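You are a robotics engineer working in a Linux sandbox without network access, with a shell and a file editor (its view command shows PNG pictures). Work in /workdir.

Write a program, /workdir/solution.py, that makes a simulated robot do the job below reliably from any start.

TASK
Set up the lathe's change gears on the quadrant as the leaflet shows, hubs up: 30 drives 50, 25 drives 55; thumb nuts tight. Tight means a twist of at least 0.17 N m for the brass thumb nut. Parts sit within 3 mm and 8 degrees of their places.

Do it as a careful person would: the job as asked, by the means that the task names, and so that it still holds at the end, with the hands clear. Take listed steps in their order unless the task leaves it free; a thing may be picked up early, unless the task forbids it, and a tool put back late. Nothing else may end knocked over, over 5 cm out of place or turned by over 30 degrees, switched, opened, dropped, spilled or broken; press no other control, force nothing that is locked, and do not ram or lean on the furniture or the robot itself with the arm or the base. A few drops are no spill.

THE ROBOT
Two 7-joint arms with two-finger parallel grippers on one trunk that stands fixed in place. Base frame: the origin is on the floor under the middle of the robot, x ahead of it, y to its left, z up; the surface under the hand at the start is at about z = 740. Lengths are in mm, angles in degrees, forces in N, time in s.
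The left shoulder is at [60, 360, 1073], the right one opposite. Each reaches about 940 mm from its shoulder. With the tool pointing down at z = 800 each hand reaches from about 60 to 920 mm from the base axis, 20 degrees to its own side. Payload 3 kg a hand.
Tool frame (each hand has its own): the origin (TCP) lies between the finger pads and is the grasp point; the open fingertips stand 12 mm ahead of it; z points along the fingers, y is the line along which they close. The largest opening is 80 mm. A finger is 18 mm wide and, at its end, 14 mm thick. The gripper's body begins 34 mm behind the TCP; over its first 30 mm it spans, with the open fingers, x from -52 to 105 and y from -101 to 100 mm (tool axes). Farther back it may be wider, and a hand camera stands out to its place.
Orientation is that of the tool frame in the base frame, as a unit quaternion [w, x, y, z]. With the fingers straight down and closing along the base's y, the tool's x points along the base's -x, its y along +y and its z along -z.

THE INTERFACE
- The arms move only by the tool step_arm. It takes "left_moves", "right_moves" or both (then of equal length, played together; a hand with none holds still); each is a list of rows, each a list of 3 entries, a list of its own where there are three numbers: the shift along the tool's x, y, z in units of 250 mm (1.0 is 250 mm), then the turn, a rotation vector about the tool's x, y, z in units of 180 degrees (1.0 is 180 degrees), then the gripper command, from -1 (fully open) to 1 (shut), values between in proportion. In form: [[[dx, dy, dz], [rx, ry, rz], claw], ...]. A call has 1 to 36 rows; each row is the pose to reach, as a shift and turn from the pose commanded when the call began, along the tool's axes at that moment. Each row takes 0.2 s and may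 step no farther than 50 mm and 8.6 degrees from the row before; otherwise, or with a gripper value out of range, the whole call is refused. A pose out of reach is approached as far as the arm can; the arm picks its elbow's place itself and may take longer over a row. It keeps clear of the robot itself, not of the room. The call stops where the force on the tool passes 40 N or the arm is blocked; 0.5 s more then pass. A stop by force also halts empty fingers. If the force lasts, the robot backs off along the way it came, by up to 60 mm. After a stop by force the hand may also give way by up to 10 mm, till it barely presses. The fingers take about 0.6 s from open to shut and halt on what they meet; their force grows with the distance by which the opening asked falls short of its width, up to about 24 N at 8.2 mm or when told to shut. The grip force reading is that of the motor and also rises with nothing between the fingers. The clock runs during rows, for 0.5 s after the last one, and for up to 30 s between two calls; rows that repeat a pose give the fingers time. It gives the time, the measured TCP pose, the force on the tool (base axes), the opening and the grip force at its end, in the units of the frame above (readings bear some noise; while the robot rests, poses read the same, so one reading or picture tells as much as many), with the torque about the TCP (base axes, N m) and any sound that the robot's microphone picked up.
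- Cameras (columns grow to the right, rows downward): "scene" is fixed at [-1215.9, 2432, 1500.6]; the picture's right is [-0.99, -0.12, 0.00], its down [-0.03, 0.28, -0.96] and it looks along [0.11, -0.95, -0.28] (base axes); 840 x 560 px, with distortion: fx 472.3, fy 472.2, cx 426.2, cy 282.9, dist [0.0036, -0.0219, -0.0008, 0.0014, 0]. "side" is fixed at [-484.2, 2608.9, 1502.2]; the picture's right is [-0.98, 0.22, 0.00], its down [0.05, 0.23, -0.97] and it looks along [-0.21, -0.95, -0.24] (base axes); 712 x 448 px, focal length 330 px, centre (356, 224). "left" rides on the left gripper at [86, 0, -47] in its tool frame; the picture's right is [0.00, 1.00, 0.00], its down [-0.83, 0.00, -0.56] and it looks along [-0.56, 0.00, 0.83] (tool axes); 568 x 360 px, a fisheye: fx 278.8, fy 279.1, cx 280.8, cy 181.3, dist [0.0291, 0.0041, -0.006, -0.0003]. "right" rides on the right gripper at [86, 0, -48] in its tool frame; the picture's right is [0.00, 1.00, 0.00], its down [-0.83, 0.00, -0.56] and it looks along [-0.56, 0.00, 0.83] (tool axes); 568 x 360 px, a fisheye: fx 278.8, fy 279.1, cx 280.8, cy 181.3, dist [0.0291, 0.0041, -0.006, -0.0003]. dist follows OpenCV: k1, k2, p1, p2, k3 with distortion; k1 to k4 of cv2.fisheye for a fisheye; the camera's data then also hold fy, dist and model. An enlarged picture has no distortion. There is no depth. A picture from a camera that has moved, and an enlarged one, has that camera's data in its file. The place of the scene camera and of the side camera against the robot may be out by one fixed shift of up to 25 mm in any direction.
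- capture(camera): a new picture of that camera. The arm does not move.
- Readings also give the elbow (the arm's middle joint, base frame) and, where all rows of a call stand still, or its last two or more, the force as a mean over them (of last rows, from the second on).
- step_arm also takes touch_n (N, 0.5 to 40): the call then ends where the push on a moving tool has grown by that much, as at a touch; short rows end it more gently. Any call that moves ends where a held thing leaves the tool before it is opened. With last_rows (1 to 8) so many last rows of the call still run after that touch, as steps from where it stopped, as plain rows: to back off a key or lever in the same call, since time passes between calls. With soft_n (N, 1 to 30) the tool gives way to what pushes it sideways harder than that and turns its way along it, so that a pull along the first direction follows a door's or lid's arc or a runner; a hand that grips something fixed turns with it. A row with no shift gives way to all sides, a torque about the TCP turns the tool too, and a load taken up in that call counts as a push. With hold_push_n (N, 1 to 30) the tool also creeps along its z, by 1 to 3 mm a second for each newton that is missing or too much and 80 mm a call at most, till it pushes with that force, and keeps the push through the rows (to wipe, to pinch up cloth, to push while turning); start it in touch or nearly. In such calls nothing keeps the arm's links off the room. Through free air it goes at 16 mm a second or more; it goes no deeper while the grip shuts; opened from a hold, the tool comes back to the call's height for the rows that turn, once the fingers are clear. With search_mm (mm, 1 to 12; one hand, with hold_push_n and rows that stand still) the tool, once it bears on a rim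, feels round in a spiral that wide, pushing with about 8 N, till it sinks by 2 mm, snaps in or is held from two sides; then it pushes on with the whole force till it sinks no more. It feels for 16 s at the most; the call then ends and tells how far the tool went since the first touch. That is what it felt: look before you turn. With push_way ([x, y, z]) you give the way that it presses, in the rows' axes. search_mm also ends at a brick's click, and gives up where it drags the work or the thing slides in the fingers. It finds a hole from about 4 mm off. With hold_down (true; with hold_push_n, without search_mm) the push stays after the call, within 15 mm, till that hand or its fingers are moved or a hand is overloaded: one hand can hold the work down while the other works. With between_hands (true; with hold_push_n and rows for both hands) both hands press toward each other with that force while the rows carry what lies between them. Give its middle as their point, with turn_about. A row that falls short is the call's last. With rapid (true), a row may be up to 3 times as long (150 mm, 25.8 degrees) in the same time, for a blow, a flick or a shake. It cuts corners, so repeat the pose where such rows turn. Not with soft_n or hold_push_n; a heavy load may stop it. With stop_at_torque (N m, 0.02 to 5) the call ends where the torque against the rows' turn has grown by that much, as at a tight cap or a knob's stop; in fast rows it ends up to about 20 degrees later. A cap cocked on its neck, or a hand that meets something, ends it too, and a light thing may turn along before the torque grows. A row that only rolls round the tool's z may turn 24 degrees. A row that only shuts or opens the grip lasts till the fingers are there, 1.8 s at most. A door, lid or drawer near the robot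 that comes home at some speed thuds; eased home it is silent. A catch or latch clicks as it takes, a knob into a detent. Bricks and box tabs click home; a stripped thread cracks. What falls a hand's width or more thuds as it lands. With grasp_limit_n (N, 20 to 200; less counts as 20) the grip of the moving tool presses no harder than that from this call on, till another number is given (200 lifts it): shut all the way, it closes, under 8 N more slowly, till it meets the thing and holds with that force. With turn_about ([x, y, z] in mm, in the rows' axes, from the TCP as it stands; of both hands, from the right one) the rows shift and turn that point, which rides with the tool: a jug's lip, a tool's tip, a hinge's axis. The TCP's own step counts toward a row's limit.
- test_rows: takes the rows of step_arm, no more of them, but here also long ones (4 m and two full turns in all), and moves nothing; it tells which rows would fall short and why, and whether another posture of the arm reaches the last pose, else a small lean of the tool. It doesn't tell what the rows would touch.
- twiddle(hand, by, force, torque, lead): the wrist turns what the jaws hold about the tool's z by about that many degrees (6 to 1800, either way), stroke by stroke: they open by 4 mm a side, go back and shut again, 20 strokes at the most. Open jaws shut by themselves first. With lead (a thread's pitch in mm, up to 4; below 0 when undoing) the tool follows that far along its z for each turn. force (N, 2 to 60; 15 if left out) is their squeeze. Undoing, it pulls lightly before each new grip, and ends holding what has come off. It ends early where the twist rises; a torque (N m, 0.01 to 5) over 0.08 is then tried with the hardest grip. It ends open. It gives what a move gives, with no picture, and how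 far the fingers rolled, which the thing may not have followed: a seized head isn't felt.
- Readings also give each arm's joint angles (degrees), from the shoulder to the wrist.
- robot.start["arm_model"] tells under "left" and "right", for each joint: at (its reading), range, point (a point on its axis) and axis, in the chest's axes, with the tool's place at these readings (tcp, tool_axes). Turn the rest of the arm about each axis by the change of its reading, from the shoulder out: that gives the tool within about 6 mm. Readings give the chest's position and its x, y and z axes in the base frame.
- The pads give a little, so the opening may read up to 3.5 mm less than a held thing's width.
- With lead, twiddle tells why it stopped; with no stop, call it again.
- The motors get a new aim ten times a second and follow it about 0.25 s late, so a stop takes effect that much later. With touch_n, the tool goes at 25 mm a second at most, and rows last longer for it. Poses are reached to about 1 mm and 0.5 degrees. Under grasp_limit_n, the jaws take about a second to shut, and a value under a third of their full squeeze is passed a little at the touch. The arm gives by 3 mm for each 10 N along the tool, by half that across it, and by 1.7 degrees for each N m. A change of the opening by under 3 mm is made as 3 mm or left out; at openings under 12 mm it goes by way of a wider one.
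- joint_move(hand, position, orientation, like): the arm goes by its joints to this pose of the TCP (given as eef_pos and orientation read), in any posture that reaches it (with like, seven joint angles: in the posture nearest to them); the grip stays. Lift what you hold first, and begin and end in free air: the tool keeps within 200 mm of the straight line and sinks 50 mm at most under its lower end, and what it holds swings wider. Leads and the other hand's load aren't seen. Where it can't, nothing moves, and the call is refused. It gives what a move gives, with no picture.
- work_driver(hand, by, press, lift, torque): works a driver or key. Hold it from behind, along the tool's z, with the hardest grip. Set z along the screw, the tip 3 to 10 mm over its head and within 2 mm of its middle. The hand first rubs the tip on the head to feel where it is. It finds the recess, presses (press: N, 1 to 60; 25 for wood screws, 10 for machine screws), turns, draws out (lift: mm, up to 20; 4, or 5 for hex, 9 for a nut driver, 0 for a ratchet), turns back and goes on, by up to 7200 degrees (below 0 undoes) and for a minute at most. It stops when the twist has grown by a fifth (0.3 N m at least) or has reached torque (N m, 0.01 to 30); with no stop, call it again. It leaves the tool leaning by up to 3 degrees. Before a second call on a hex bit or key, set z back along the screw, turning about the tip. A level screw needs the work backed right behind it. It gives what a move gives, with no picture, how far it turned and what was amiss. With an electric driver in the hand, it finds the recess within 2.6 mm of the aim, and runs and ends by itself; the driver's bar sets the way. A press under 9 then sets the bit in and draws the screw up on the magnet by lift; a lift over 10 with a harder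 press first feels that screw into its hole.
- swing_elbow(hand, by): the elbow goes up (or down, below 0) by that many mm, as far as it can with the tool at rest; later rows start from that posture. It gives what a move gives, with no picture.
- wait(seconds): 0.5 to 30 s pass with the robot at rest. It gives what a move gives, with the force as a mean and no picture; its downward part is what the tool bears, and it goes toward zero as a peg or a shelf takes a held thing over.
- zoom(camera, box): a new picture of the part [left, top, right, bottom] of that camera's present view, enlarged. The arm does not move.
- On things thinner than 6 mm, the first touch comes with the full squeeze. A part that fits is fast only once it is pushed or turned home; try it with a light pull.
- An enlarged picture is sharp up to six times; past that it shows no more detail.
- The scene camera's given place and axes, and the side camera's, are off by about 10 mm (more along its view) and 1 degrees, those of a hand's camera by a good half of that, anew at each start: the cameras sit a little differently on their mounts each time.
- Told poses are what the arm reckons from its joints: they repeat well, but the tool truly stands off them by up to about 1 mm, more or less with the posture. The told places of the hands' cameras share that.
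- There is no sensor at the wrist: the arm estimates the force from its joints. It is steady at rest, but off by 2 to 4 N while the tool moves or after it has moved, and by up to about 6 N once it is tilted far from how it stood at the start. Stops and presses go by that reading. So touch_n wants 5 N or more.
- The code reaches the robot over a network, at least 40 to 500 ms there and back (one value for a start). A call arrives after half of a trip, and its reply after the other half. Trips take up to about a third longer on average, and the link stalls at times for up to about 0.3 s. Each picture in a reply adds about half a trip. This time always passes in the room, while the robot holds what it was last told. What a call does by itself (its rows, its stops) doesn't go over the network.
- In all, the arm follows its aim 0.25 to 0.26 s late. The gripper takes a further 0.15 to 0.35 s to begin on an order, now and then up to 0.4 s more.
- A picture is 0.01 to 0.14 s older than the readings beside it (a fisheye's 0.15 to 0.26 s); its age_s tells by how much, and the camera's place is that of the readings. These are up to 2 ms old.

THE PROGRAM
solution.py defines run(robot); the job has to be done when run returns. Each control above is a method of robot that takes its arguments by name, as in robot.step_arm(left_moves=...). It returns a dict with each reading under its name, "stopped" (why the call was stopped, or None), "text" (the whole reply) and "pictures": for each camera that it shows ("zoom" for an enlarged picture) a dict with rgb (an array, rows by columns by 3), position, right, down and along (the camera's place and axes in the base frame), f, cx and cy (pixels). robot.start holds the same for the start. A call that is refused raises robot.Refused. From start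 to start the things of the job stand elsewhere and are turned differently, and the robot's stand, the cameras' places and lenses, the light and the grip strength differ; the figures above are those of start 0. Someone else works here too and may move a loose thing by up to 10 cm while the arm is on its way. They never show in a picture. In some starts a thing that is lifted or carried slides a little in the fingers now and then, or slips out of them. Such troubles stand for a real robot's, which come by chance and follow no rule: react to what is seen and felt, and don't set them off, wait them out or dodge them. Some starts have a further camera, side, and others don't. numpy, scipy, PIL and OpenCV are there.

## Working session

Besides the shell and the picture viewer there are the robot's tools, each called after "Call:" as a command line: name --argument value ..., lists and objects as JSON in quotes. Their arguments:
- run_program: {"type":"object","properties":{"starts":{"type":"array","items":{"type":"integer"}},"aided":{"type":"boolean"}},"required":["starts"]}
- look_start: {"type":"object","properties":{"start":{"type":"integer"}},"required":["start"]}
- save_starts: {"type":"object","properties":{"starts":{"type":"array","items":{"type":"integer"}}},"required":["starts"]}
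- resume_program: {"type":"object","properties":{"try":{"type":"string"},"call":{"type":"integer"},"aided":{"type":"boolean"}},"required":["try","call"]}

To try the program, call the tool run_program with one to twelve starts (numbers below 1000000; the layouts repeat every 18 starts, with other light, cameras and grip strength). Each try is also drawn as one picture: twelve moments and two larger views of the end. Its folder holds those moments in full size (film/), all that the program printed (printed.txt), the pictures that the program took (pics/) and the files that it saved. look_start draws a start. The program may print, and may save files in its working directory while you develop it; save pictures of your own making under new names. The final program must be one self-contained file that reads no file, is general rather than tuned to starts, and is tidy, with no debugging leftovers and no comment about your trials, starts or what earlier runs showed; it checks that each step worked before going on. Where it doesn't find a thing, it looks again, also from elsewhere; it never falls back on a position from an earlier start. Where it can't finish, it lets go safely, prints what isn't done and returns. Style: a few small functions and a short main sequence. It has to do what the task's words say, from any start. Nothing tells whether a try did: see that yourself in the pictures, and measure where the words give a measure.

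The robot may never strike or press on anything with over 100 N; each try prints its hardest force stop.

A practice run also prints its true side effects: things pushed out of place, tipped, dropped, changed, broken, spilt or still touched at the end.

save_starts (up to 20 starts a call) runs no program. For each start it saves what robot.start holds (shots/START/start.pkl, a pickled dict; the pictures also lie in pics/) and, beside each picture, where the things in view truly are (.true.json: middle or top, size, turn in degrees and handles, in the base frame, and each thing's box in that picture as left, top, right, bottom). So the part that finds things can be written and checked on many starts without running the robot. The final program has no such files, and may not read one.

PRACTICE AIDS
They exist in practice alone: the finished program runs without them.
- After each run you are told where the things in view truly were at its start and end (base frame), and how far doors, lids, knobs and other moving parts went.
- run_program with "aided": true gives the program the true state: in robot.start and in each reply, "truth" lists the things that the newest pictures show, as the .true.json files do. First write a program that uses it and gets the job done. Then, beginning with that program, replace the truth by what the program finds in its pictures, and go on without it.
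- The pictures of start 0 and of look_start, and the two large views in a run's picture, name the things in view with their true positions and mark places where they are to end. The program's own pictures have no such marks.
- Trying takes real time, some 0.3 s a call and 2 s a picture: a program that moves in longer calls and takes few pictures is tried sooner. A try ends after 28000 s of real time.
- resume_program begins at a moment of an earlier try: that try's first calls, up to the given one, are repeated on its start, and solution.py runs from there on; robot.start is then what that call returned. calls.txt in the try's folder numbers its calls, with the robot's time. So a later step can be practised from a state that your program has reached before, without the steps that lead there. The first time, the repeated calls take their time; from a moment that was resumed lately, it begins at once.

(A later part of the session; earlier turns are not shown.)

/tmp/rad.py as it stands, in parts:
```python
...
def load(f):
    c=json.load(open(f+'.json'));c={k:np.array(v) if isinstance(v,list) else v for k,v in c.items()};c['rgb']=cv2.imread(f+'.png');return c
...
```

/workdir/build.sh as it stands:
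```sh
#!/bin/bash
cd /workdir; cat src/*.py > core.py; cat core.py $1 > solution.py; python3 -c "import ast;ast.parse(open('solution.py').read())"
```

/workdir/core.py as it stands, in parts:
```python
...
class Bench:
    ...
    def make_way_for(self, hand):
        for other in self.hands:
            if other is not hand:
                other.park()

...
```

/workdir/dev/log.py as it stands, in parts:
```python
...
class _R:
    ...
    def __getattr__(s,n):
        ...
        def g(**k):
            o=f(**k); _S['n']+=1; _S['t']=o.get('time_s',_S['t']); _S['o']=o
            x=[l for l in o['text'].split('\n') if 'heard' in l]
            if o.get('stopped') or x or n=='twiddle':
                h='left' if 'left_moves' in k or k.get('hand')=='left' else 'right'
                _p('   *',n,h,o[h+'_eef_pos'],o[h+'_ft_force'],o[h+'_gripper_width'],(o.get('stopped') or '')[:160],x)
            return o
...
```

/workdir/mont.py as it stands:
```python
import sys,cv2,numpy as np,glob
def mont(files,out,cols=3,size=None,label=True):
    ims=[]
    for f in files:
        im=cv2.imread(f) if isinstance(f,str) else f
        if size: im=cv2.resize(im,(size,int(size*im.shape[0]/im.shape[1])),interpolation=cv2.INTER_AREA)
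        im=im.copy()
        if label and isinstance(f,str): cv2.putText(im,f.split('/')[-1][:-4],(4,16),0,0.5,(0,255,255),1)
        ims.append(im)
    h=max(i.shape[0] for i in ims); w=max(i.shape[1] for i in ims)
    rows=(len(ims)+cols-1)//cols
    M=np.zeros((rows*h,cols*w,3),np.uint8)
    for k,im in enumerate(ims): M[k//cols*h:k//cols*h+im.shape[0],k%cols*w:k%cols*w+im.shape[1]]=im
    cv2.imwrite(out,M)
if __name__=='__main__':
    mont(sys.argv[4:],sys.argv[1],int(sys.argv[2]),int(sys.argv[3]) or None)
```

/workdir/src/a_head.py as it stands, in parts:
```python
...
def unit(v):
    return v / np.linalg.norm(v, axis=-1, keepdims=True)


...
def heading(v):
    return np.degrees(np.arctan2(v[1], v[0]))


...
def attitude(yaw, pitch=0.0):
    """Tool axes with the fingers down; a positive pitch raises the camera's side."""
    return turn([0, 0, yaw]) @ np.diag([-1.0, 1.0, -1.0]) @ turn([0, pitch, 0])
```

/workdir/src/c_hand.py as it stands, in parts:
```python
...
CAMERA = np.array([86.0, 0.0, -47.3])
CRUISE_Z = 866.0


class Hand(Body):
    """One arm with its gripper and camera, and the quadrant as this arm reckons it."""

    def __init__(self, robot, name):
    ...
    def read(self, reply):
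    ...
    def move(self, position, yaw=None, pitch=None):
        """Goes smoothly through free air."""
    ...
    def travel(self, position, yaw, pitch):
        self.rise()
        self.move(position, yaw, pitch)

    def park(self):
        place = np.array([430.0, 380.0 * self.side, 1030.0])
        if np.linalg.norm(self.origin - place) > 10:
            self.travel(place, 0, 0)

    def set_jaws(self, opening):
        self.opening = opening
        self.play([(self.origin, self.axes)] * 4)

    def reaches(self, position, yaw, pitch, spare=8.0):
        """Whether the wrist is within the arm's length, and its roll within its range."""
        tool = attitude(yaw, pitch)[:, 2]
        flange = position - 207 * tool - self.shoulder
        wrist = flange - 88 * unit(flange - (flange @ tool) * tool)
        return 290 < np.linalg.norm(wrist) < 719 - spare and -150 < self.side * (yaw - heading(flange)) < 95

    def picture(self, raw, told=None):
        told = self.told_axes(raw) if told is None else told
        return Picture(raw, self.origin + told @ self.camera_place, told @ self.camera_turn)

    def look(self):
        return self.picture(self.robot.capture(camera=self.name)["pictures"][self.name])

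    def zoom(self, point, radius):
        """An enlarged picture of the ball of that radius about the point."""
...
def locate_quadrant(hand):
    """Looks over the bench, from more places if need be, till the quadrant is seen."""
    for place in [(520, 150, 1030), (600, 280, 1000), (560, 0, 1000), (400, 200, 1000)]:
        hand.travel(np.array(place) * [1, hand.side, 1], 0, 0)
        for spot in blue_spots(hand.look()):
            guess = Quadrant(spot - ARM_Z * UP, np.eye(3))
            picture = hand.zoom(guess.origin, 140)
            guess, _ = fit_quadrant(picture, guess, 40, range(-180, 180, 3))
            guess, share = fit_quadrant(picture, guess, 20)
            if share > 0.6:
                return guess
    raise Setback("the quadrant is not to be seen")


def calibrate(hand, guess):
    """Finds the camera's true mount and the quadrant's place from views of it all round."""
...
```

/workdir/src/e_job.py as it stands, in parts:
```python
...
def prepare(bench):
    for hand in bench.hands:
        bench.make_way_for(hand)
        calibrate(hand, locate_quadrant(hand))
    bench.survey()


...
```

```bash
cd /workdir && ls runs/014_start2 runs/014_start2/film; python3 -c "
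import pickle
for s in range(18):
    d=pickle.load(open(f'shots/{s}/start.pkl','rb'))
    print(s,d['right_eef_pos'],d['right_joint angles'],d['right_elbow'],'|',d['left_eef_pos'],d['left_elbow'])
"
```

```text
runs/014_start2:
calls.txt
film
film.png
pics
printed.txt
solution.py

runs/014_start2/film:
00_0s.png
01_0s.png
02_8s.png
03_8s.png
04_14s.png
05_14s.png
06_21s.png
07_21s.png
08_29s.png
09_29s.png
10_31s.png
11_31s.png
0 [434.1, -216.8, 1064.8] [-7.7, -28.4, 26.8, 145.2, 14.1, 61.4, 9.3] [-19.9, -312.0, 1386.1] | [593.7, 252.7, 1079.4] [136.0, 344.0, 1389.9]
1 [383.8, -145.8, 1065.3] [8.5, -30.2, 23.3, 147.2, 13.0, 61.6, 22.6] [-36.9, -342.1, 1383.9] | [608.2, 268.9, 994.1] [176.0, 341.9, 1378.0]
2 [601.6, -293.4, 1005.2] [5.2, 3.9, 1.8, 123.9, -0.1, 52.2, 7.0] [163.0, -348.0, 1383.2] | [590.0, 199.2, 1044.5] [152.0, 333.2, 1385.0]
3 [431.0, -222.2, 1050.2] [-3.0, -27.4, 22.3, 147.6, 11.9, 58.4, 10.7] [-16.0, -324.9, 1388.9] | [576.3, 265.3, 1087.1] [116.2, 346.8, 1395.2]
4 [549.9, -308.2, 1034.2] [2.8, -6.9, 3.2, 132.4, 0.5, 54.5, 5.7] [102.9, -352.9, 1397.1] | [524.0, 135.7, 1027.4] [120.0, 329.0, 1391.9]
5 [490.4, -203.7, 995.8] [14.3, -9.5, 5.6, 141.4, 1.3, 48.1, 19.0] [85.9, -344.8, 1397.8] | [581.8, 240.0, 1091.2] [123.9, 342.9, 1392.9]
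6 [426.8, -230.0, 1039.8] [-4.0, -28.0, 22.7, 149.7, 12.6, 57.0, 9.3] [-17.8, -322.9, 1388.0] | [642.9, 212.2, 1001.7] [208.9, 328.2, 1362.2]
7 [660.6, -228.7, 1065.2] [7.8, 11.8, 4.8, 104.1, -1.1, 64.2, 13.0] [202.9, -333.0, 1364.9] | [592.6, 266.2, 1065.0] [136.8, 346.0, 1389.8]
8 [624.6, -307.5, 1025.3] [4.0, 5.8, 1.3, 118.2, -0.2, 55.9, 5.4] [174.1, -349.9, 1378.8] | [596.3, 200.5, 1085.3] [147.0, 335.0, 1387.0]
9 [639.5, -193.4, 1082.4] [11.9, 9.0, 4.4, 105.3, -0.7, 65.7, 16.5] [187.0, -327.1, 1372.0] | [565.8, 307.4, 1086.4] [101.0, 353.1, 1397.1]
10 [629.2, -189.4, 1016.3] [12.6, 11.0, 4.2, 112.7, -0.9, 56.4, 17.3] [197.1, -323.1, 1366.9] | [609.3, 317.4, 1100.1] [139.1, 354.1, 1389.9]
11 [573.6, -174.6, 1036.6] [15.3, 1.7, 4.6, 121.7, -0.2, 56.6, 19.9] [147.0, -329.0, 1386.0] | [490.4, 217.6, 1099.0] [41.2, 354.1, 1398.9]
12 [423.2, -302.7, 1097.8] [3.5, -33.6, 4.8, 146.9, 2.9, 66.6, 6.4] [-45.8, -360.1, 1382.0] | [660.7, 117.0, 1001.0] [238.0, 295.0, 1338.9]
13 [436.4, -211.8, 1059.3] [-7.3, -27.2, 27.1, 145.2, 13.9, 60.2, 10.1] [-14.0, -312.8, 1388.1] | [517.5, 223.7, 1025.6] [90.1, 344.0, 1398.0]
14 [495.8, -156.6, 996.5] [20.1, -5.7, 4.9, 137.1, 0.7, 48.7, 24.6] [105.0, -336.0, 1395.8] | [502.6, 177.6, 1063.4] [76.0, 346.0, 1398.9]
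15 [494.5, -175.2, 1017.7] [4.1, -9.5, 18.7, 137.3, 3.9, 51.8, 20.1] [83.2, -332.0, 1398.1] | [525.1, 239.4, 1057.9] [81.1, 348.0, 1399.0]
16 [575.7, -196.2, 1072.7] [13.4, -1.1, 4.2, 119.6, 0.1, 61.5, 17.5] [133.0, -336.1, 1390.8] | [498.9, 198.4, 1058.1] [66.0, 347.1, 1399.1]
17 [643.5, -224.9, 1002.9] [8.5, 12.6, 4.7, 112.6, -1.2, 54.8, 13.8] [207.1, -331.1, 1364.1] | [612.4, 242.4, 1092.3] [152.1, 341.0, 1386.1]
```

View /workdir/runs/014_start2/film.png

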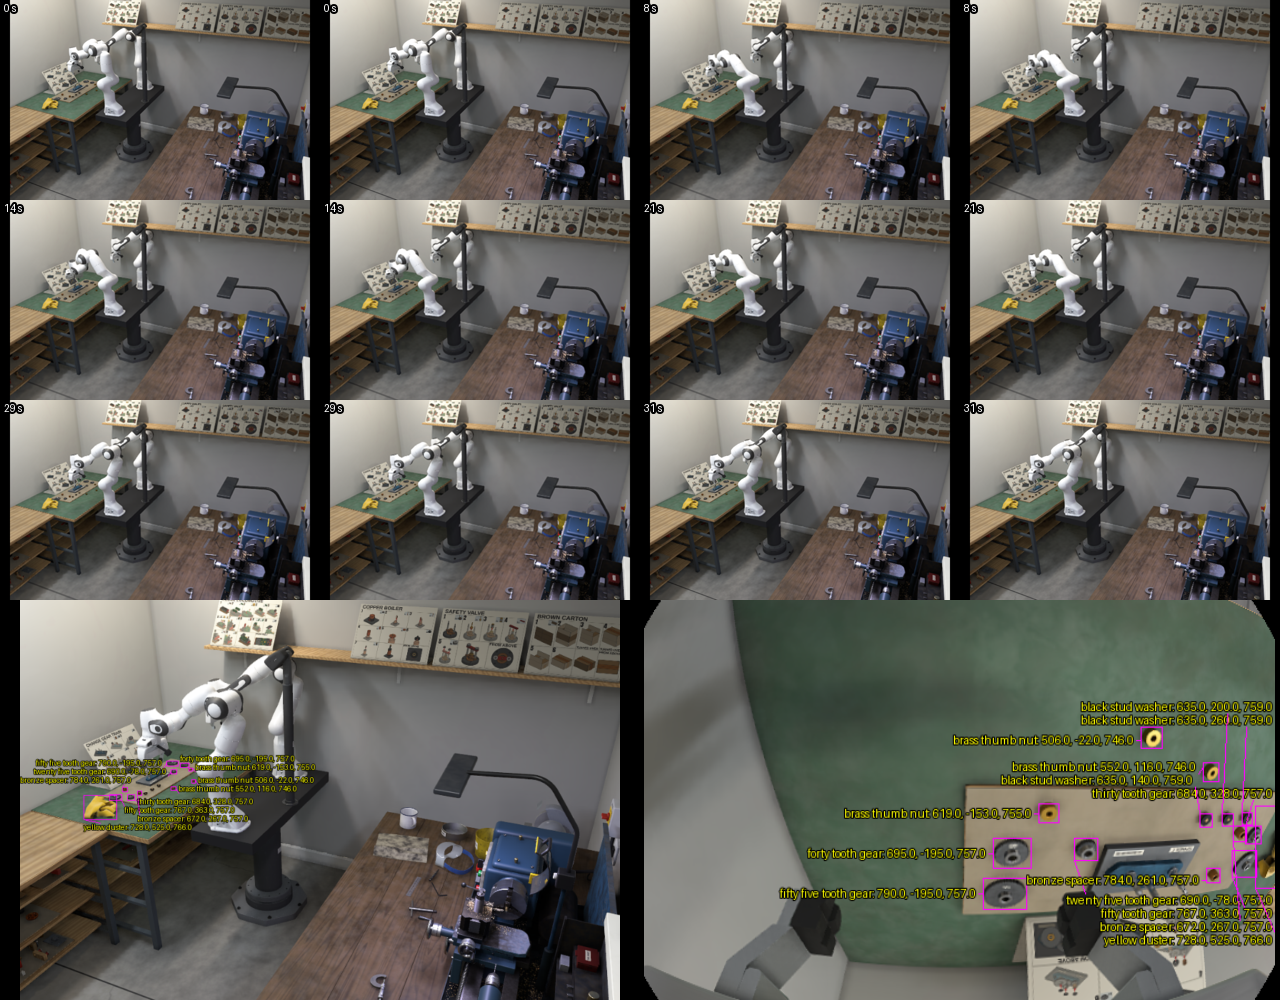

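```bash
cd /workdir && cat > solution.py <<'E'
def run(robot):
    print(robot.start['text'])
    r=robot.zoom(camera='scene',box=[300,20,520,200])
    try: robot.zoom(camera='side',box=[380,60,560,200])
    except Exception as e: print(e)
    print(robot.start['arm_model']['right'] if 'arm_model' in robot.start else '')
E
python3 mont.py a.png 2 840 shots/2/pics/000_scene.png shots/3/pics/000_side.png
```

```text
(no output)
```

Call:
resume_program --try "014_start2" --call 18

```text
start 2: the program ran to its end; ended at 31 s after 2 calls; force stops 0; side effects: none; picture: runs/015_start2/film.png
truly, at the start (base frame, mm): twenty five tooth gear middle [690.0, -78.0, 757.0], turned -102.0 degrees; thirty tooth gear middle [684.0, 328.0, 757.0], turned -154.0 degrees; fifty tooth gear middle [767.0, 363.0, 757.0], turned -89.0 degrees; fifty five tooth gear middle [790.0, -195.0, 757.0], turned -90.0 degrees; bronze spacer middle [784.0, 261.0, 757.0], turned 13.0 degrees; bronze spacer middle [672.0, 267.0, 757.0], turned 175.0 degrees; black stud washer middle [635.0, 260.0, 759.0], turned -90.0 degrees; black stud washer middle [635.0, 200.0, 759.0], turned -90.0 degrees; black stud washer middle [635.0, 140.0, 759.0], turned -90.0 degrees; brass thumb nut middle [619.0, -153.0, 755.0], turned 178.0 degrees; brass thumb nut middle [506.0, -22.0, 746.0], turned -146.0 degrees; brass thumb nut middle [552.0, 116.0, 746.0], turned 122.0 degrees; forty tooth gear middle [695.0, -195.0, 757.0], turned -90.0 degrees; gear quadrant middle [740.0, 55.0, 790.0], turned -90.0 degrees; gear kit board middle [720.0, 55.0, 751.0], turned -90.0 degrees; yellow duster middle [728.0, 525.0, 766.0], its own corners [[703.0, 480.0, 741.0], [618.0, 539.0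, 744.0], [763.0, 518.0, 810.0], [779.0, 438.0, 747.0]], 19% lying open
truly, at the end (base frame, mm): twenty five tooth gear middle [690.0, -78.0, 757.0], turned -102.0 degrees; thirty tooth gear middle [684.0, 328.0, 757.0], turned -154.0 degrees; fifty tooth gear middle [767.0, 363.0, 757.0], turned -89.0 degrees; fifty five tooth gear middle [790.0, -195.0, 757.0], turned -90.0 degrees; bronze spacer middle [784.0, 261.0, 757.0], turned 13.0 degrees; bronze spacer middle [672.0, 267.0, 757.0], turned 175.0 degrees; black stud washer middle [635.0, 260.0, 759.0], turned -90.0 degrees; black stud washer middle [635.0, 200.0, 759.0], turned -90.0 degrees; black stud washer middle [635.0, 140.0, 759.0], turned -90.0 degrees; brass thumb nut middle [619.0, -153.0, 755.0], turned 178.0 degrees; brass thumb nut middle [506.0, -22.0, 746.0], turned -146.0 degrees; brass thumb nut middle [552.0, 116.0, 746.0], turned 122.0 degrees; forty tooth gear middle [695.0, -195.0, 757.0], turned -90.0 degrees; yellow duster middle [728.0, 525.0, 766.0], its own corners [[703.0, 480.0, 741.0], [618.0, 539.0, 744.0], [763.0, 518.0, 810.0], [779.0, 438.0, 747.0]], 19% lying open
time_s: 30.6
left_eef_pos: [429.3, 379.1, 1031.1]
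left_orientation: [0.002, 0.001, 1.0, 0.0]
left_ft_force: [-0.1, 0.7, -0.7]
left_torque: [-0.05, -0.09, 0.3]
left_gripper_width: 80.0
left_grasp_force: 0.1
left_joint angles: [1.1, -29.1, -4.1, 153.9, -2.4, 55.0, -1.2]
left_elbow: [-22.1, 368.0, 1389.1]
right_eef_pos: [469.3, -279.3, 1030.6]
right_orientation: [-0.001, 0.0, 1.0, -0.002]
right_ft_force: [-1.3, -1.5, 0.1]
right_torque: [0.12, -0.3, 0.1]
right_gripper_width: 80.0
right_grasp_force: 0.1
right_joint angles: [6.1, -19.8, 5.1, 145.9, 1.8, 53.9, 9.8]
right_elbow: [30.1, -355.9, 1398.1]
right joints allow a turn about the tool's z of: [150.0, -230.0]
the right forearm leant on something, up to 53 N
chest position: [0.0, -0.2, 1073.1]
chest axes: [[1.0, 0.0001, 0.0], [-0.0001, 1.0, 0.0004], [0.0, -0.0004, 1.0]]
stops so far: 1
stopped in row 6 (right hand): the arm was blocked; the commanded pose is now the measured one
{'at': [5.2, 3.93, 1.79, 123.93, -0.15, 52.16, 7.03], 'range': [[-164.0, 164.0], [-99.0, 99.0], [-164.0, 164.0], [6.0, 174.0], [-164.0, 164.0], [-33.0, 179.0], [-209.0, 119.0]], 'point': [[60.0, -360.0, 0.0], [60.0, -360.0, 0.0], [81.6, -358.0, 315.3], [163.2, -348.0, 309.6], [514.4, -304.6, 139.1], [514.4, -304.6, 139.1], [601.7, -293.8, 32.1]], 'axis': [[0.0, 0.0, 1.0], [-0.0906, 0.9959, 0.0], [0.0682, 0.0062, 0.9977], [-0.1216, 0.9926, 0.0021], [0.7835, 0.0973, -0.6137], [-0.1232, 0.9924, 0.0001], [-0.0003, 0.0001, -1.0]], 'slides': [False, False, False, False, False, False, False], 'tcp': [601.7, -293.8, -67.9], 'tool_axes': [[-1.0, -0.0008, 0.0003], [-0.0008, 1.0, 0.0001], [-0.0003, 0.0001, -1.0]]}
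```

View /workdir/my/a.png

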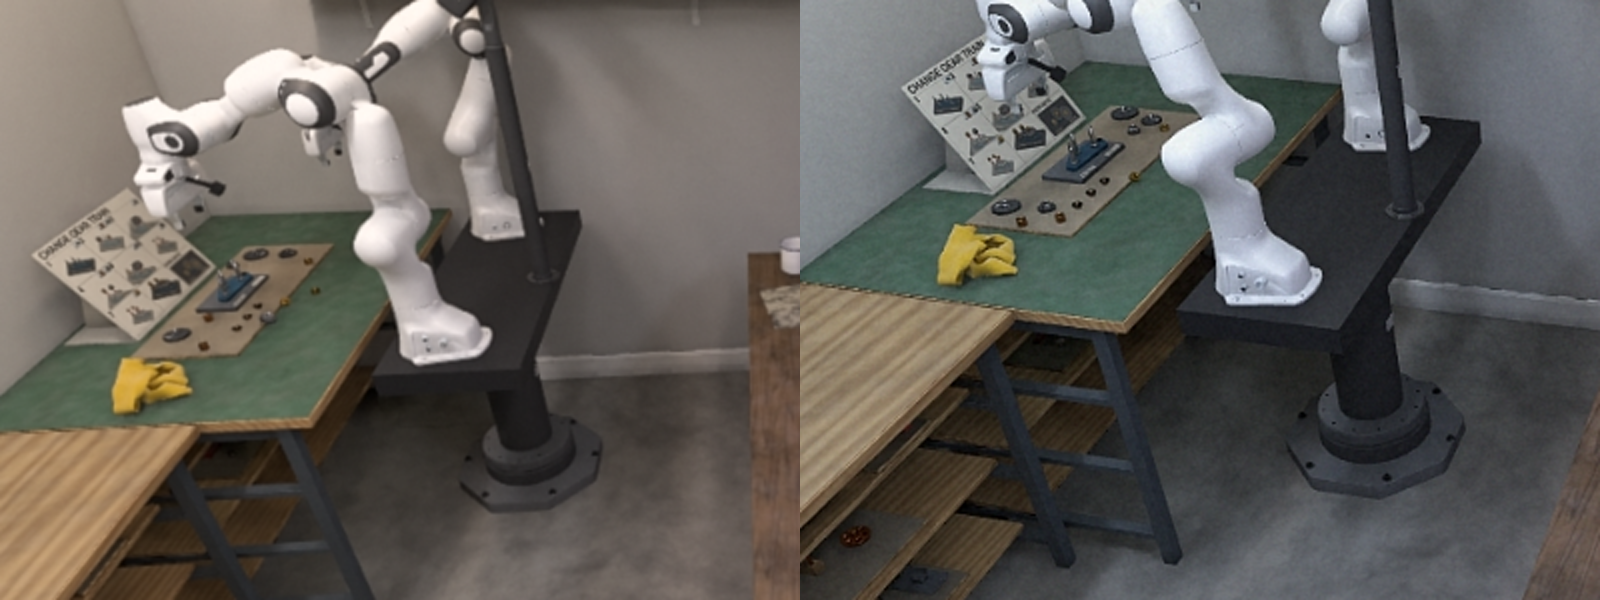

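```bash
cd /workdir && rm -f a.png; ls runs/015_start2/pics; python3 mont.py my/a.png 2 840 runs/015_start2/pics/*zoom.png runs/014_start2/film/11_31s.png; cat runs/015_start2/pics/*zoom.json; cat shots/2/pics/000_side.json
```

```text
024_zoom.json
024_zoom.png
025_zoom.json
025_zoom.png
{"position": [-1393.8, 2477.5, 2100.5], "right": [-0.9242, -0.3818, 0.0], "down": [-0.1704, 0.4126, -0.8948], "along": [0.3417, -0.8271, -0.4464], "f": 2387.3, "cx": 471.1, "cy": 824.0, "age_s": 0.051}{"position": [-1116.9, 2851.2, 1471.6], "right": [-0.9937, -0.1117, 0.0], "down": [-0.0212, 0.1883, -0.9819], "along": [0.1096, -0.9757, -0.1895], "f": 1586.9, "cx": -8.8, "cy": 524.8, "age_s": 0.059}{"position": [-1116.9, 2851.2, 1471.6], "right": [-0.9937, -0.1117, 0.0], "down": [-0.0212, 0.1883, -0.9819], "along": [0.1096, -0.9757, -0.1895], "f": 495.9, "cx": 356.0, "cy": 224.0, "age_s": 0.063}
```

View /workdir/my/a.png

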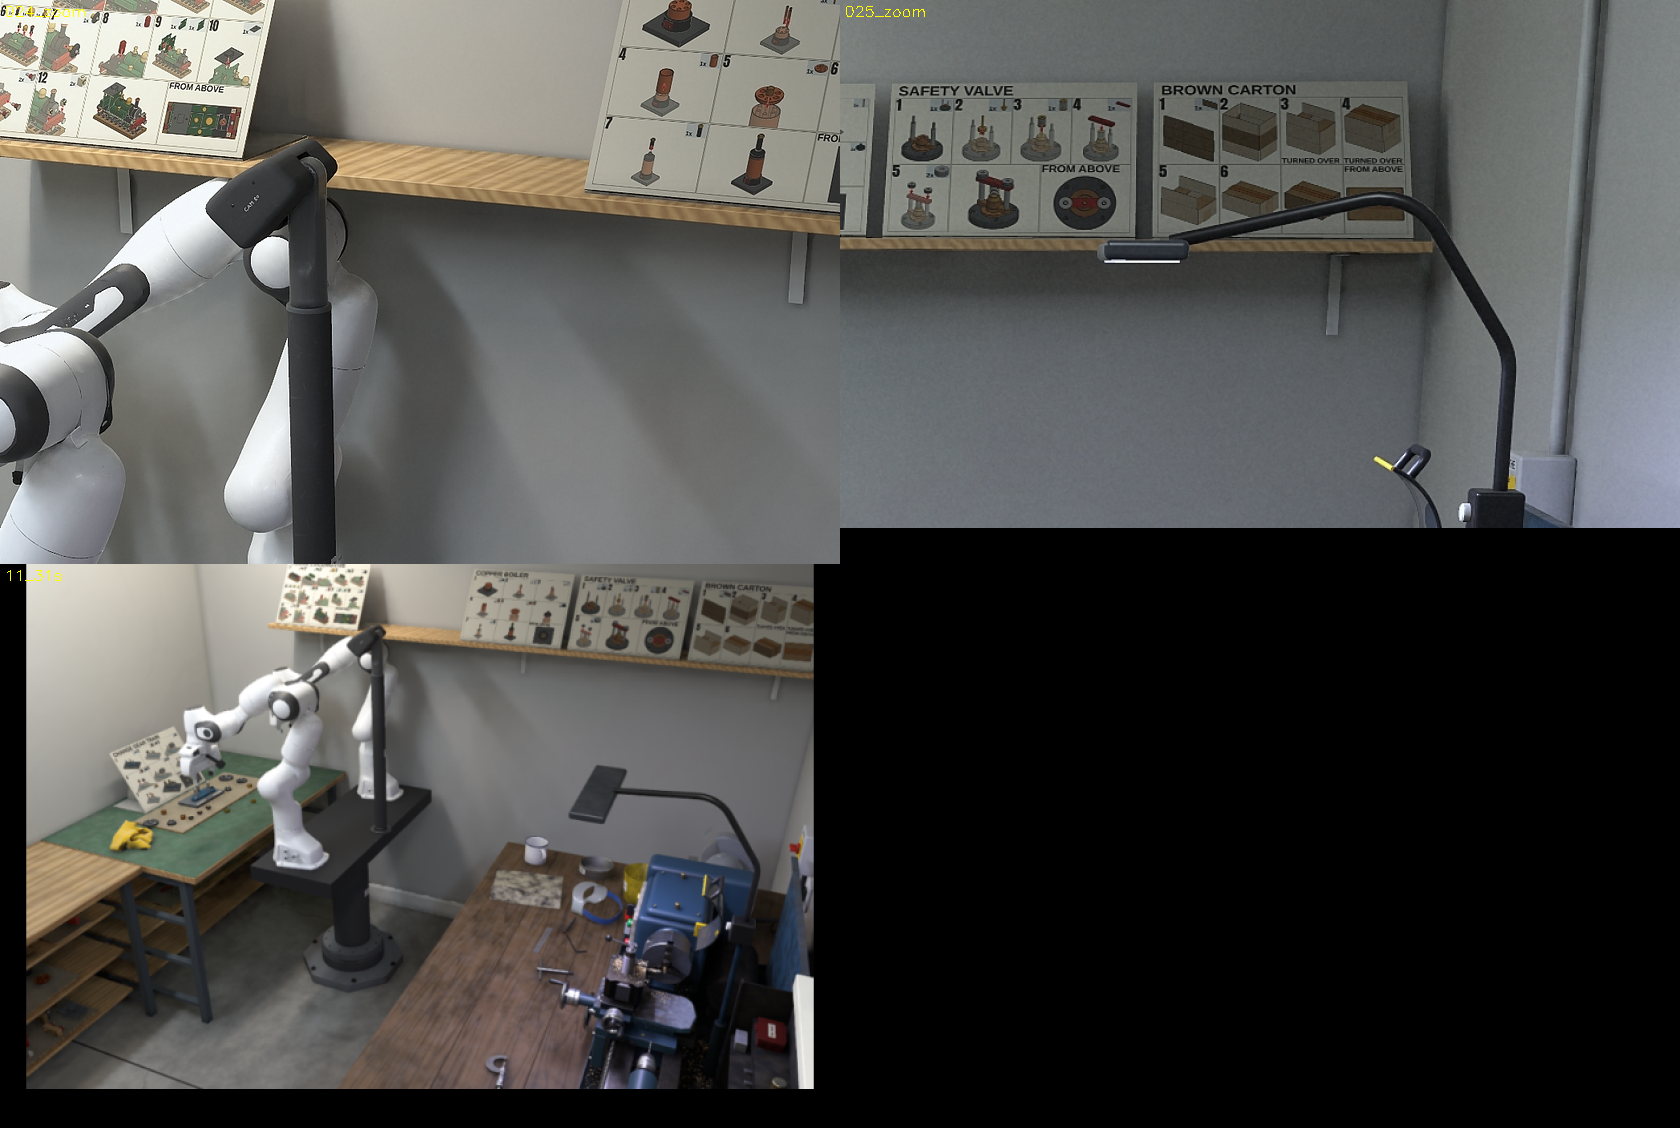

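```bash
cd /workdir
cat > dev/t_elbow.py <<'E'

def run(robot):
    class R:
        start=robot.start
        def step_arm(s,**k):
            o=robot.step_arm(**k); print(o['right_eef_pos'],o['right_elbow'],o['right_joint angles'][:4],[l for l in o['text'].split('\n') if 'leant' in l or 'stopped' in l]); return o
    h=Hand(R(),'right'); a=h.origin.copy(); b=np.array([700,-220,900.])
    print(a,robot.start['right_elbow'])
    for t in np.linspace(0,1,7)[1:]: h.move(a+(b-a)*t,0,0)
    h.move(np.array([760,-380,870.]),0,0)
    h.move(np.array([480,-130,990.]),0,15)
    h.move(np.array([450,0,866.]),0,0)
    h.move(np.array([760,-380,870.]),0,0)
E
./build.sh dev/t_elbow.py
```

```text
(no output)
```

Call:
run_program --starts '[0,1]'

```text
start 0: the program ran to its end; ended at 21 s after 10 calls; force stops 0; side effects: none; picture: runs/016_start0/film.png
truly, at the start (base frame, mm): twenty five tooth gear middle [733.0, -126.0, 757.0], turned -99.0 degrees; thirty tooth gear middle [792.0, 234.0, 757.0], turned -170.0 degrees; fifty tooth gear middle [828.0, 331.0, 757.0], turned 65.0 degrees; fifty five tooth gear middle [790.0, -195.0, 757.0], turned -90.0 degrees; bronze spacer middle [620.0, 348.0, 757.0], turned 19.0 degrees; bronze spacer middle [821.0, 137.0, 757.0], turned -170.0 degrees; black stud washer middle [635.0, 260.0, 759.0], turned -90.0 degrees; black stud washer middle [635.0, 200.0, 759.0], turned -90.0 degrees; black stud washer middle [635.0, 140.0, 759.0], turned -90.0 degrees; brass thumb nut middle [549.0, -104.0, 746.0], turned 71.0 degrees; brass thumb nut middle [592.0, -213.0, 755.0], turned 150.0 degrees; brass thumb nut middle [657.0, -138.0, 755.0], turned -105.0 degrees; gear quadrant middle [740.0, 55.0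, 790.0], turned -90.0 degrees; forty tooth gear middle [695.0, -195.0, 757.0], turned -90.0 degrees; gear kit board middle [720.0, 55.0, 751.0], turned -90.0 degrees; yellow duster middle [728.0, 525.0, 766.0], its own corners [[703.0, 480.0, 741.0], [618.0, 539.0, 744.0], [763.0, 518.0, 810.0], [779.0, 438.0, 747.0]], 19% lying open
truly, at the end (base frame, mm): twenty five tooth gear middle [733.0, -126.0, 757.0], turned -99.0 degrees; thirty tooth gear middle [792.0, 234.0, 757.0], turned -170.0 degrees; fifty tooth gear middle [828.0, 331.0, 757.0], turned 65.0 degrees; fifty five tooth gear middle [790.0, -195.0, 757.0], turned -90.0 degrees; bronze spacer middle [620.0, 348.0, 757.0], turned 19.0 degrees; bronze spacer middle [821.0, 137.0, 757.0], turned -170.0 degrees; black stud washer middle [635.0, 260.0, 759.0], turned -90.0 degrees; black stud washer middle [635.0, 200.0, 759.0], turned -90.0 degrees; black stud washer middle [635.0, 140.0, 759.0], turned -90.0 degrees; brass thumb nut middle [549.0, -104.0, 746.0], turned 71.0 degrees; brass thumb nut middle [592.0, -213.0, 755.0], turned 150.0 degrees; brass thumb nut middle [657.0, -138.0, 755.0], turned -105.0 degrees; forty tooth gear middle [695.0, -195.0, 757.0], turned -90.0 degrees; gear quadrant middle [740.0, 55.0, 790.0], turned -90.0 degrees; gear kit board middle [720.0, 55.0, 751.0], turned -90.0 degrees; yellow duster middle [728.0, 525.0, 766.0], its own corners [[703.0, 480.0, 741.0], [618.0, 539.0, 744.0], [763.0, 518.0, 810.0], [779.0, 438.0, 747.0]], 19% lying open
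[ 434.1 -216.8 1064.8] [-19.9, -312.0, 1386.1]
[478.8, -217.1, 1036.9] [40.1, -315.9, 1396.0] [-10.6, -17.9, 28.5, 141.0] []
[522.0, -218.4, 1010.5] [98.0, -326.9, 1395.9] [-12.8, -7.6, 29.5, 135.7] []
[567.8, -218.6, 981.9] [157.1, -341.9, 1383.9] [-13.5, 3.3, 29.3, 129.0] []
[611.0, -218.5, 955.0] [208.2, -354.1, 1364.0] [-12.4, 13.1, 27.5, 121.6] []
[656.0, -219.7, 928.4] [254.2, -360.0, 1336.0] [-10.3, 22.7, 25.0, 112.5] []
[700.0, -220.0, 899.5] [294.1, -360.0, 1300.9] [-7.8, 32.0, 22.5, 102.4] []
[759.0, -380.2, 869.4] [324.1, -415.9, 1257.1] [-17.8, 41.7, 19.5, 90.3] []
[481.6, -127.9, 988.6] [145.1, -324.2, 1385.9] [-7.5, 2.1, 34.2, 127.2] []
[449.4, 0.0, 865.8] [223.9, -292.2, 1347.1] [7.4, 19.8, 34.2, 130.9] []
[761.3, -379.8, 871.0] [325.1, -419.0, 1254.0] [-18.9, 42.4, 21.2, 89.3] []

start 1: the program ran to its end; ended at 23 s after 10 calls; force stops 0; side effects: none; picture: runs/016_start1/film.png
truly, at the start (base frame, mm): twenty five tooth gear middle [641.0, -118.0, 757.0], turned 103.0 degrees; thirty tooth gear middle [724.0, 206.0, 757.0], turned 178.0 degrees; fifty tooth gear middle [565.0, 337.0, 757.0], turned 132.0 degrees; fifty five tooth gear middle [778.0, -246.0, 757.0], turned 39.0 degrees; bronze spacer middle [777.0, 119.0, 757.0], turned -100.0 degrees; bronze spacer middle [764.0, 295.0, 757.0], turned 165.0 degrees; black stud washer middle [585.0, 260.0, 759.0], turned -90.0 degrees; black stud washer middle [585.0, 200.0, 759.0], turned -90.0 degrees; black stud washer middle [585.0, 140.0, 759.0], turned -90.0 degrees; brass thumb nut middle [499.0, 14.0, 746.0], turned 17.0 degrees; brass thumb nut middle [500.0, -46.0, 746.0], turned 113.0 degrees; brass thumb nut middle [599.0, 67.0, 755.0], turned 32.0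 degrees; gear quadrant middle [690.0, 55.0, 790.0], turned -90.0 degrees; gear kit board middle [670.0, 55.0, 751.0], turned -90.0 degrees; yellow duster middle [678.0, 525.0, 766.0], its own corners [[654.0, 479.0, 741.0], [568.0, 539.0, 744.0], [713.0, 518.0, 810.0], [729.0, 438.0, 747.0]], 19% lying open; forty tooth gear middle [645.0, -195.0, 757.0], turned -90.0 degrees
truly, at the end (base frame, mm): twenty five tooth gear middle [641.0, -118.0, 757.0], turned 103.0 degrees; thirty tooth gear middle [724.0, 206.0, 757.0], turned 178.0 degrees; fifty tooth gear middle [565.0, 337.0, 757.0], turned 132.0 degrees; fifty five tooth gear middle [778.0, -246.0, 757.0], turned 39.0 degrees; bronze spacer middle [777.0, 119.0, 757.0], turned -100.0 degrees; bronze spacer middle [764.0, 295.0, 757.0], turned 165.0 degrees; black stud washer middle [585.0, 260.0, 759.0], turned -90.0 degrees; black stud washer middle [585.0, 200.0, 759.0], turned -90.0 degrees; black stud washer middle [585.0, 140.0, 759.0], turned -90.0 degrees; brass thumb nut middle [499.0, 14.0, 746.0], turned 17.0 degrees; brass thumb nut middle [500.0, -46.0, 746.0], turned 113.0 degrees; brass thumb nut middle [599.0, 67.0, 755.0], turned 32.0 degrees; forty tooth gear middle [645.0, -195.0, 757.0], turned -90.0 degrees; gear quadrant middle [690.0, 55.0, 790.0], turned -90.0 degrees; gear kit board middle [670.0, 55.0, 751.0], turned -90.0 degrees; yellow duster middle [678.0, 525.0, 766.0], its own corners [[654.0, 479.0, 741.0], [568.0, 539.0, 744.0], [713.0, 518.0, 810.0], [729.0, 438.0, 747.0]], 19% lying open
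[ 383.8 -145.8 1065.3] [-36.9, -342.1, 1383.9]
[436.7, -158.2, 1037.2] [20.9, -330.9, 1395.9] [4.8, -20.0, 22.7, 143.6] []
[489.3, -170.7, 1010.9] [81.0, -329.2, 1397.0] [1.6, -9.7, 21.9, 138.4] []
[542.0, -183.3, 982.6] [141.1, -332.1, 1388.3] [-0.4, 0.7, 20.6, 131.8] []
[594.6, -195.0, 954.9] [197.0, -335.9, 1368.9] [-1.1, 10.9, 18.6, 123.6] []
[646.8, -207.6, 927.9] [246.0, -340.0, 1340.9] [-1.1, 20.6, 16.4, 114.1] []
[700.0, -219.9, 900.0] [290.2, -341.9, 1303.9] [-0.6, 30.7, 14.4, 102.6] []
[759.6, -380.7, 870.2] [325.0, -392.9, 1261.0] [-10.3, 40.4, 10.4, 90.4] []
[479.0, -130.9, 990.2] [140.0, -322.9, 1387.1] [0.9, 1.2, 25.7, 127.7] []
[449.5, 0.5, 866.5] [212.1, -278.9, 1349.9] [15.9, 18.1, 26.0, 131.0] []
[760.6, -379.9, 869.8] [324.9, -402.0, 1259.0] [-13.4, 41.0, 14.2, 90.0] []
```

```bash
cd /workdir && python3 - <<'E'
s=open('src/c_hand.py').read()
s=s.replace('''CRUISE_Z = 866.0
''','''CRUISE_Z = 866.0
UPPER_ARM, FOREARM = 326.0, 393.0
# A shelf runs along the wall beside the right shoulder, so that elbow stays low and ahead.
STEEPEST_UPPER_ARM = {"left": 105.0, "right": 72.0}
PARKING = {"left": (450.0, 380.0, 1000.0), "right": (750.0, -370.0, 875.0)}
''')
a=s.index('    def park(self):'); b=s.index('    def set_jaws')
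s=s[:a]+'''    def park(self):
        if np.linalg.norm(self.origin - PARKING[self.name]) > 10:
            self.travel(np.array(PARKING[self.name]), 0, 0)

'''+s[b:]
a=s.index('    def reaches('); b=s.index('    def picture(')
s=s[:a]+'''    def reaches(self, position, yaw, pitch, spare=8.0):
        """Whether the arm is long enough, its elbow stays low enough and its wrist can roll that far."""
        tool = attitude(yaw, pitch)[:, 2]
        flange = position - 207 * tool - self.shoulder
        wrist = flange - 88 * unit(flange - (flange @ tool) * tool)
        span = np.linalg.norm(wrist)
        if not 250 < span < UPPER_ARM + FOREARM - spare:
            return False
        bend = np.arccos((UPPER_ARM ** 2 + span ** 2 - FOREARM ** 2) / (2 * UPPER_ARM * span))
        steepness = np.degrees(bend + np.arcsin(wrist[2] / span))
        return steepness < STEEPEST_UPPER_ARM[self.name] and -150 < self.side * (yaw - heading(flange)) < 95

'''+s[b:]
s=s.replace("hand.travel(np.array(place) * [1, hand.side, 1], 0, 0)","hand.travel(np.array(place), 0, 0)")
open('src/c_hand.py','w').write(s)
s=open('src/e_job.py').read()
s=s.replace('''    for hand in bench.hands:
        bench.make_way_for(hand)
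        calibrate(hand, locate_quadrant(hand))
''','''    left, right = bench.hands
    right.move(np.array([680.0, -200.0, 900.0]), 0, 0)
    bench.make_way_for(left)
    calibrate(left, locate_quadrant(left))
    bench.make_way_for(right)
    calibrate(right, replace(left.quadrant, bare=True))
''')
open('src/e_job.py','w').write(s)
s=open('dev/log.py').read()
s=s.replace("if 'heard' in l]","if 'heard' in l or 'leant' in l or 'reach' in l]")
open('dev/log.py','w').write(s)
E
./build.sh dev/log.py
```

```text
(no output)
```

Call:
run_program --starts '[2]'

```text
start 2: the program crashed; ended at 492 s after 298 calls; force stops 0; side effects: gears washer0 is still touched; picture: runs/017_start2/film.png
truly, at the start (base frame, mm): twenty five tooth gear middle [690.0, -78.0, 757.0], turned -102.0 degrees; thirty tooth gear middle [684.0, 328.0, 757.0], turned -154.0 degrees; fifty tooth gear middle [767.0, 363.0, 757.0], turned -89.0 degrees; fifty five tooth gear middle [790.0, -195.0, 757.0], turned -90.0 degrees; bronze spacer middle [784.0, 261.0, 757.0], turned 13.0 degrees; bronze spacer middle [672.0, 267.0, 757.0], turned 175.0 degrees; black stud washer middle [635.0, 260.0, 759.0], turned -90.0 degrees; black stud washer middle [635.0, 200.0, 759.0], turned -90.0 degrees; black stud washer middle [635.0, 140.0, 759.0], turned -90.0 degrees; brass thumb nut middle [619.0, -153.0, 755.0], turned 178.0 degrees; brass thumb nut middle [506.0, -22.0, 746.0], turned -146.0 degrees; brass thumb nut middle [552.0, 116.0, 746.0], turned 122.0 degrees; forty tooth gear middle [695.0, -195.0, 757.0], turned -90.0 degrees; gear quadrant middle [740.0, 55.0, 790.0], turned -90.0 degrees; gear kit board middle [720.0, 55.0, 751.0], turned -90.0 degrees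; yellow duster middle [728.0, 525.0, 766.0], its own corners [[703.0, 480.0, 741.0], [618.0, 539.0, 744.0], [763.0, 518.0, 810.0], [779.0, 438.0, 747.0]], 19% lying open
truly, at the end (base frame, mm): twenty five tooth gear middle [754.0, 55.0, 806.0], turned -65.0 degrees; thirty tooth gear middle [733.0, 101.0, 789.0], turned -155.0 degrees; fifty tooth gear middle [754.0, 55.0, 789.0], turned -115.0 degrees; fifty five tooth gear middle [733.0, 10.0, 806.0], turned -92.0 degrees; bronze spacer middle [733.0, 10.0, 789.0], turned 19.0 degrees; bronze spacer middle [732.0, 101.0, 806.0], turned -136.0 degrees; black stud washer middle [734.0, 8.0, 851.0], turned -81.0 degrees; black stud washer middle [732.0, 101.0, 817.0], turned -75.0 degrees; black stud washer middle [754.0, 55.0, 817.0], turned -37.0 degrees; brass thumb nut middle [619.0, -153.0, 755.0], turned 178.0 degrees; brass thumb nut middle [506.0, -22.0, 746.0], turned -146.0 degrees; brass thumb nut middle [552.0, 116.0, 746.0], turned 122.0 degrees; gear quadrant middle [740.0, 55.0, 790.0], turned -90.0 degrees; gear kit board middle [720.0, 55.0, 751.0], turned -90.0 degrees; forty tooth gear middle [695.0, -195.0, 757.0], turned -90.0 degrees; gear leaflet middle [972.0, 67.0, 873.0], turned -90.0 degrees
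   fit washer [754.28  53.41 853.52] ax [-0.    0.01  1.  ] ph 35.7 0.88
[277 460s] hold washer [-0.68  0.63 10.37] ax [ 0.  0. -1.] ph 144.0 w 22.8
[279 464s] feel True [753.96  54.59 828.17] off [0.04 0.01 0.73] F [1.0, 0.9, -0.5]
[283 468s]   fit washer [754.22  55.01 818.07] ax [-0.  0.  1.] ph -0.0 0.75
[283 468s] INSPECT middle washer [14.19 -0.21 55.7 ] ax [-0.  0.  1.] ph -0.4 [ 0.   -0.22  0.5 ]
[285 472s]   fit washer [635.43 260.19 759.49] ax [-0.  0.  1.] ph 0.0 0.83
[288 477s] feel True [635.43 260.22 767.02] off [ 0.07 -0.02 -0.12] F [0.0, 0.8, -2.1]
[290 481s] picked left yaw -8 pitch 0 w 23.0 washer [ 0.08 -0.03  7.41] ax [-0.    0.01 -1.  ] ph 172.1
[291 481s]   fit washer [635.42 260.23 858.67] ax [0.01 0.01 1.  ] ph 0.0 0.86
[291 481s] hold washer [-0.27  0.6   7.73] ax [-0.  0. -1.] ph 172.1 w 23.0
[291 481s] plan_place (0, np.float64(0.13740710266130743))
[293 485s] sight [ 0.09 -0.25 -0.75] 0.33
[294 485s]   fit washer [734.13   9.72 853.66] ax [0.02 0.   1.  ] ph 8.1 0.9
[294 485s] hold washer [-0.6   0.61  7.74] ax [-0.02  0.01 -1.  ] ph 172.1 w 23.0
[296 489s] feel False [733.41   8.75 824.58] off [0.29 0.25 3.02] F [-0.6, 3.8, 2.6]
[297 490s] feel False [733.41   8.75 824.58] off [0.39 0.25 3.02] F [-3.4, 6.4, 8.0]
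the washer did not go down the leadscrew stud
Traceback (most recent call last):
  File "solution.py", line 885, in run
    if mount(bench, kind, stud):
       ~~~~~^^^^^^^^^^^^^^^^^^^
  File "solution.py", line 856, in mount
    raise Setback(f"the {kind.name} did not go down the {stud} stud")
<run_path>.Setback: the washer did not go down the leadscrew stud

During handling of the above exception, another exception occurred:

Traceback (most recent call last):
  File "solution.py", line 945, in run
    _run(_R(robot)); _p('END cpu',round(time.process_time()))
    ~~~~^^^^^^^^^^^
  File "solution.py", line 890, in run
    hand.rise()
    ~~~~~~~~~^^
  File "solution.py", line 461, in rise
    self.move(self.place([0, 0, (CRUISE_Z - self.origin[2]) / self.axes[2, 2]]))
    ~~~~~~~~~^^^^^^^^^^^^^^^^^^^^^^^^^^^^^^^^^^^^^^^^^^^^^^^^^^^^^^^^^^^^^^^^^^^
  File "solution.py", line 449, in move
    raise Setback(f"the {self.name} hand fell short of its aim")
<run_path>.Setback: the left hand fell short of its aim
```

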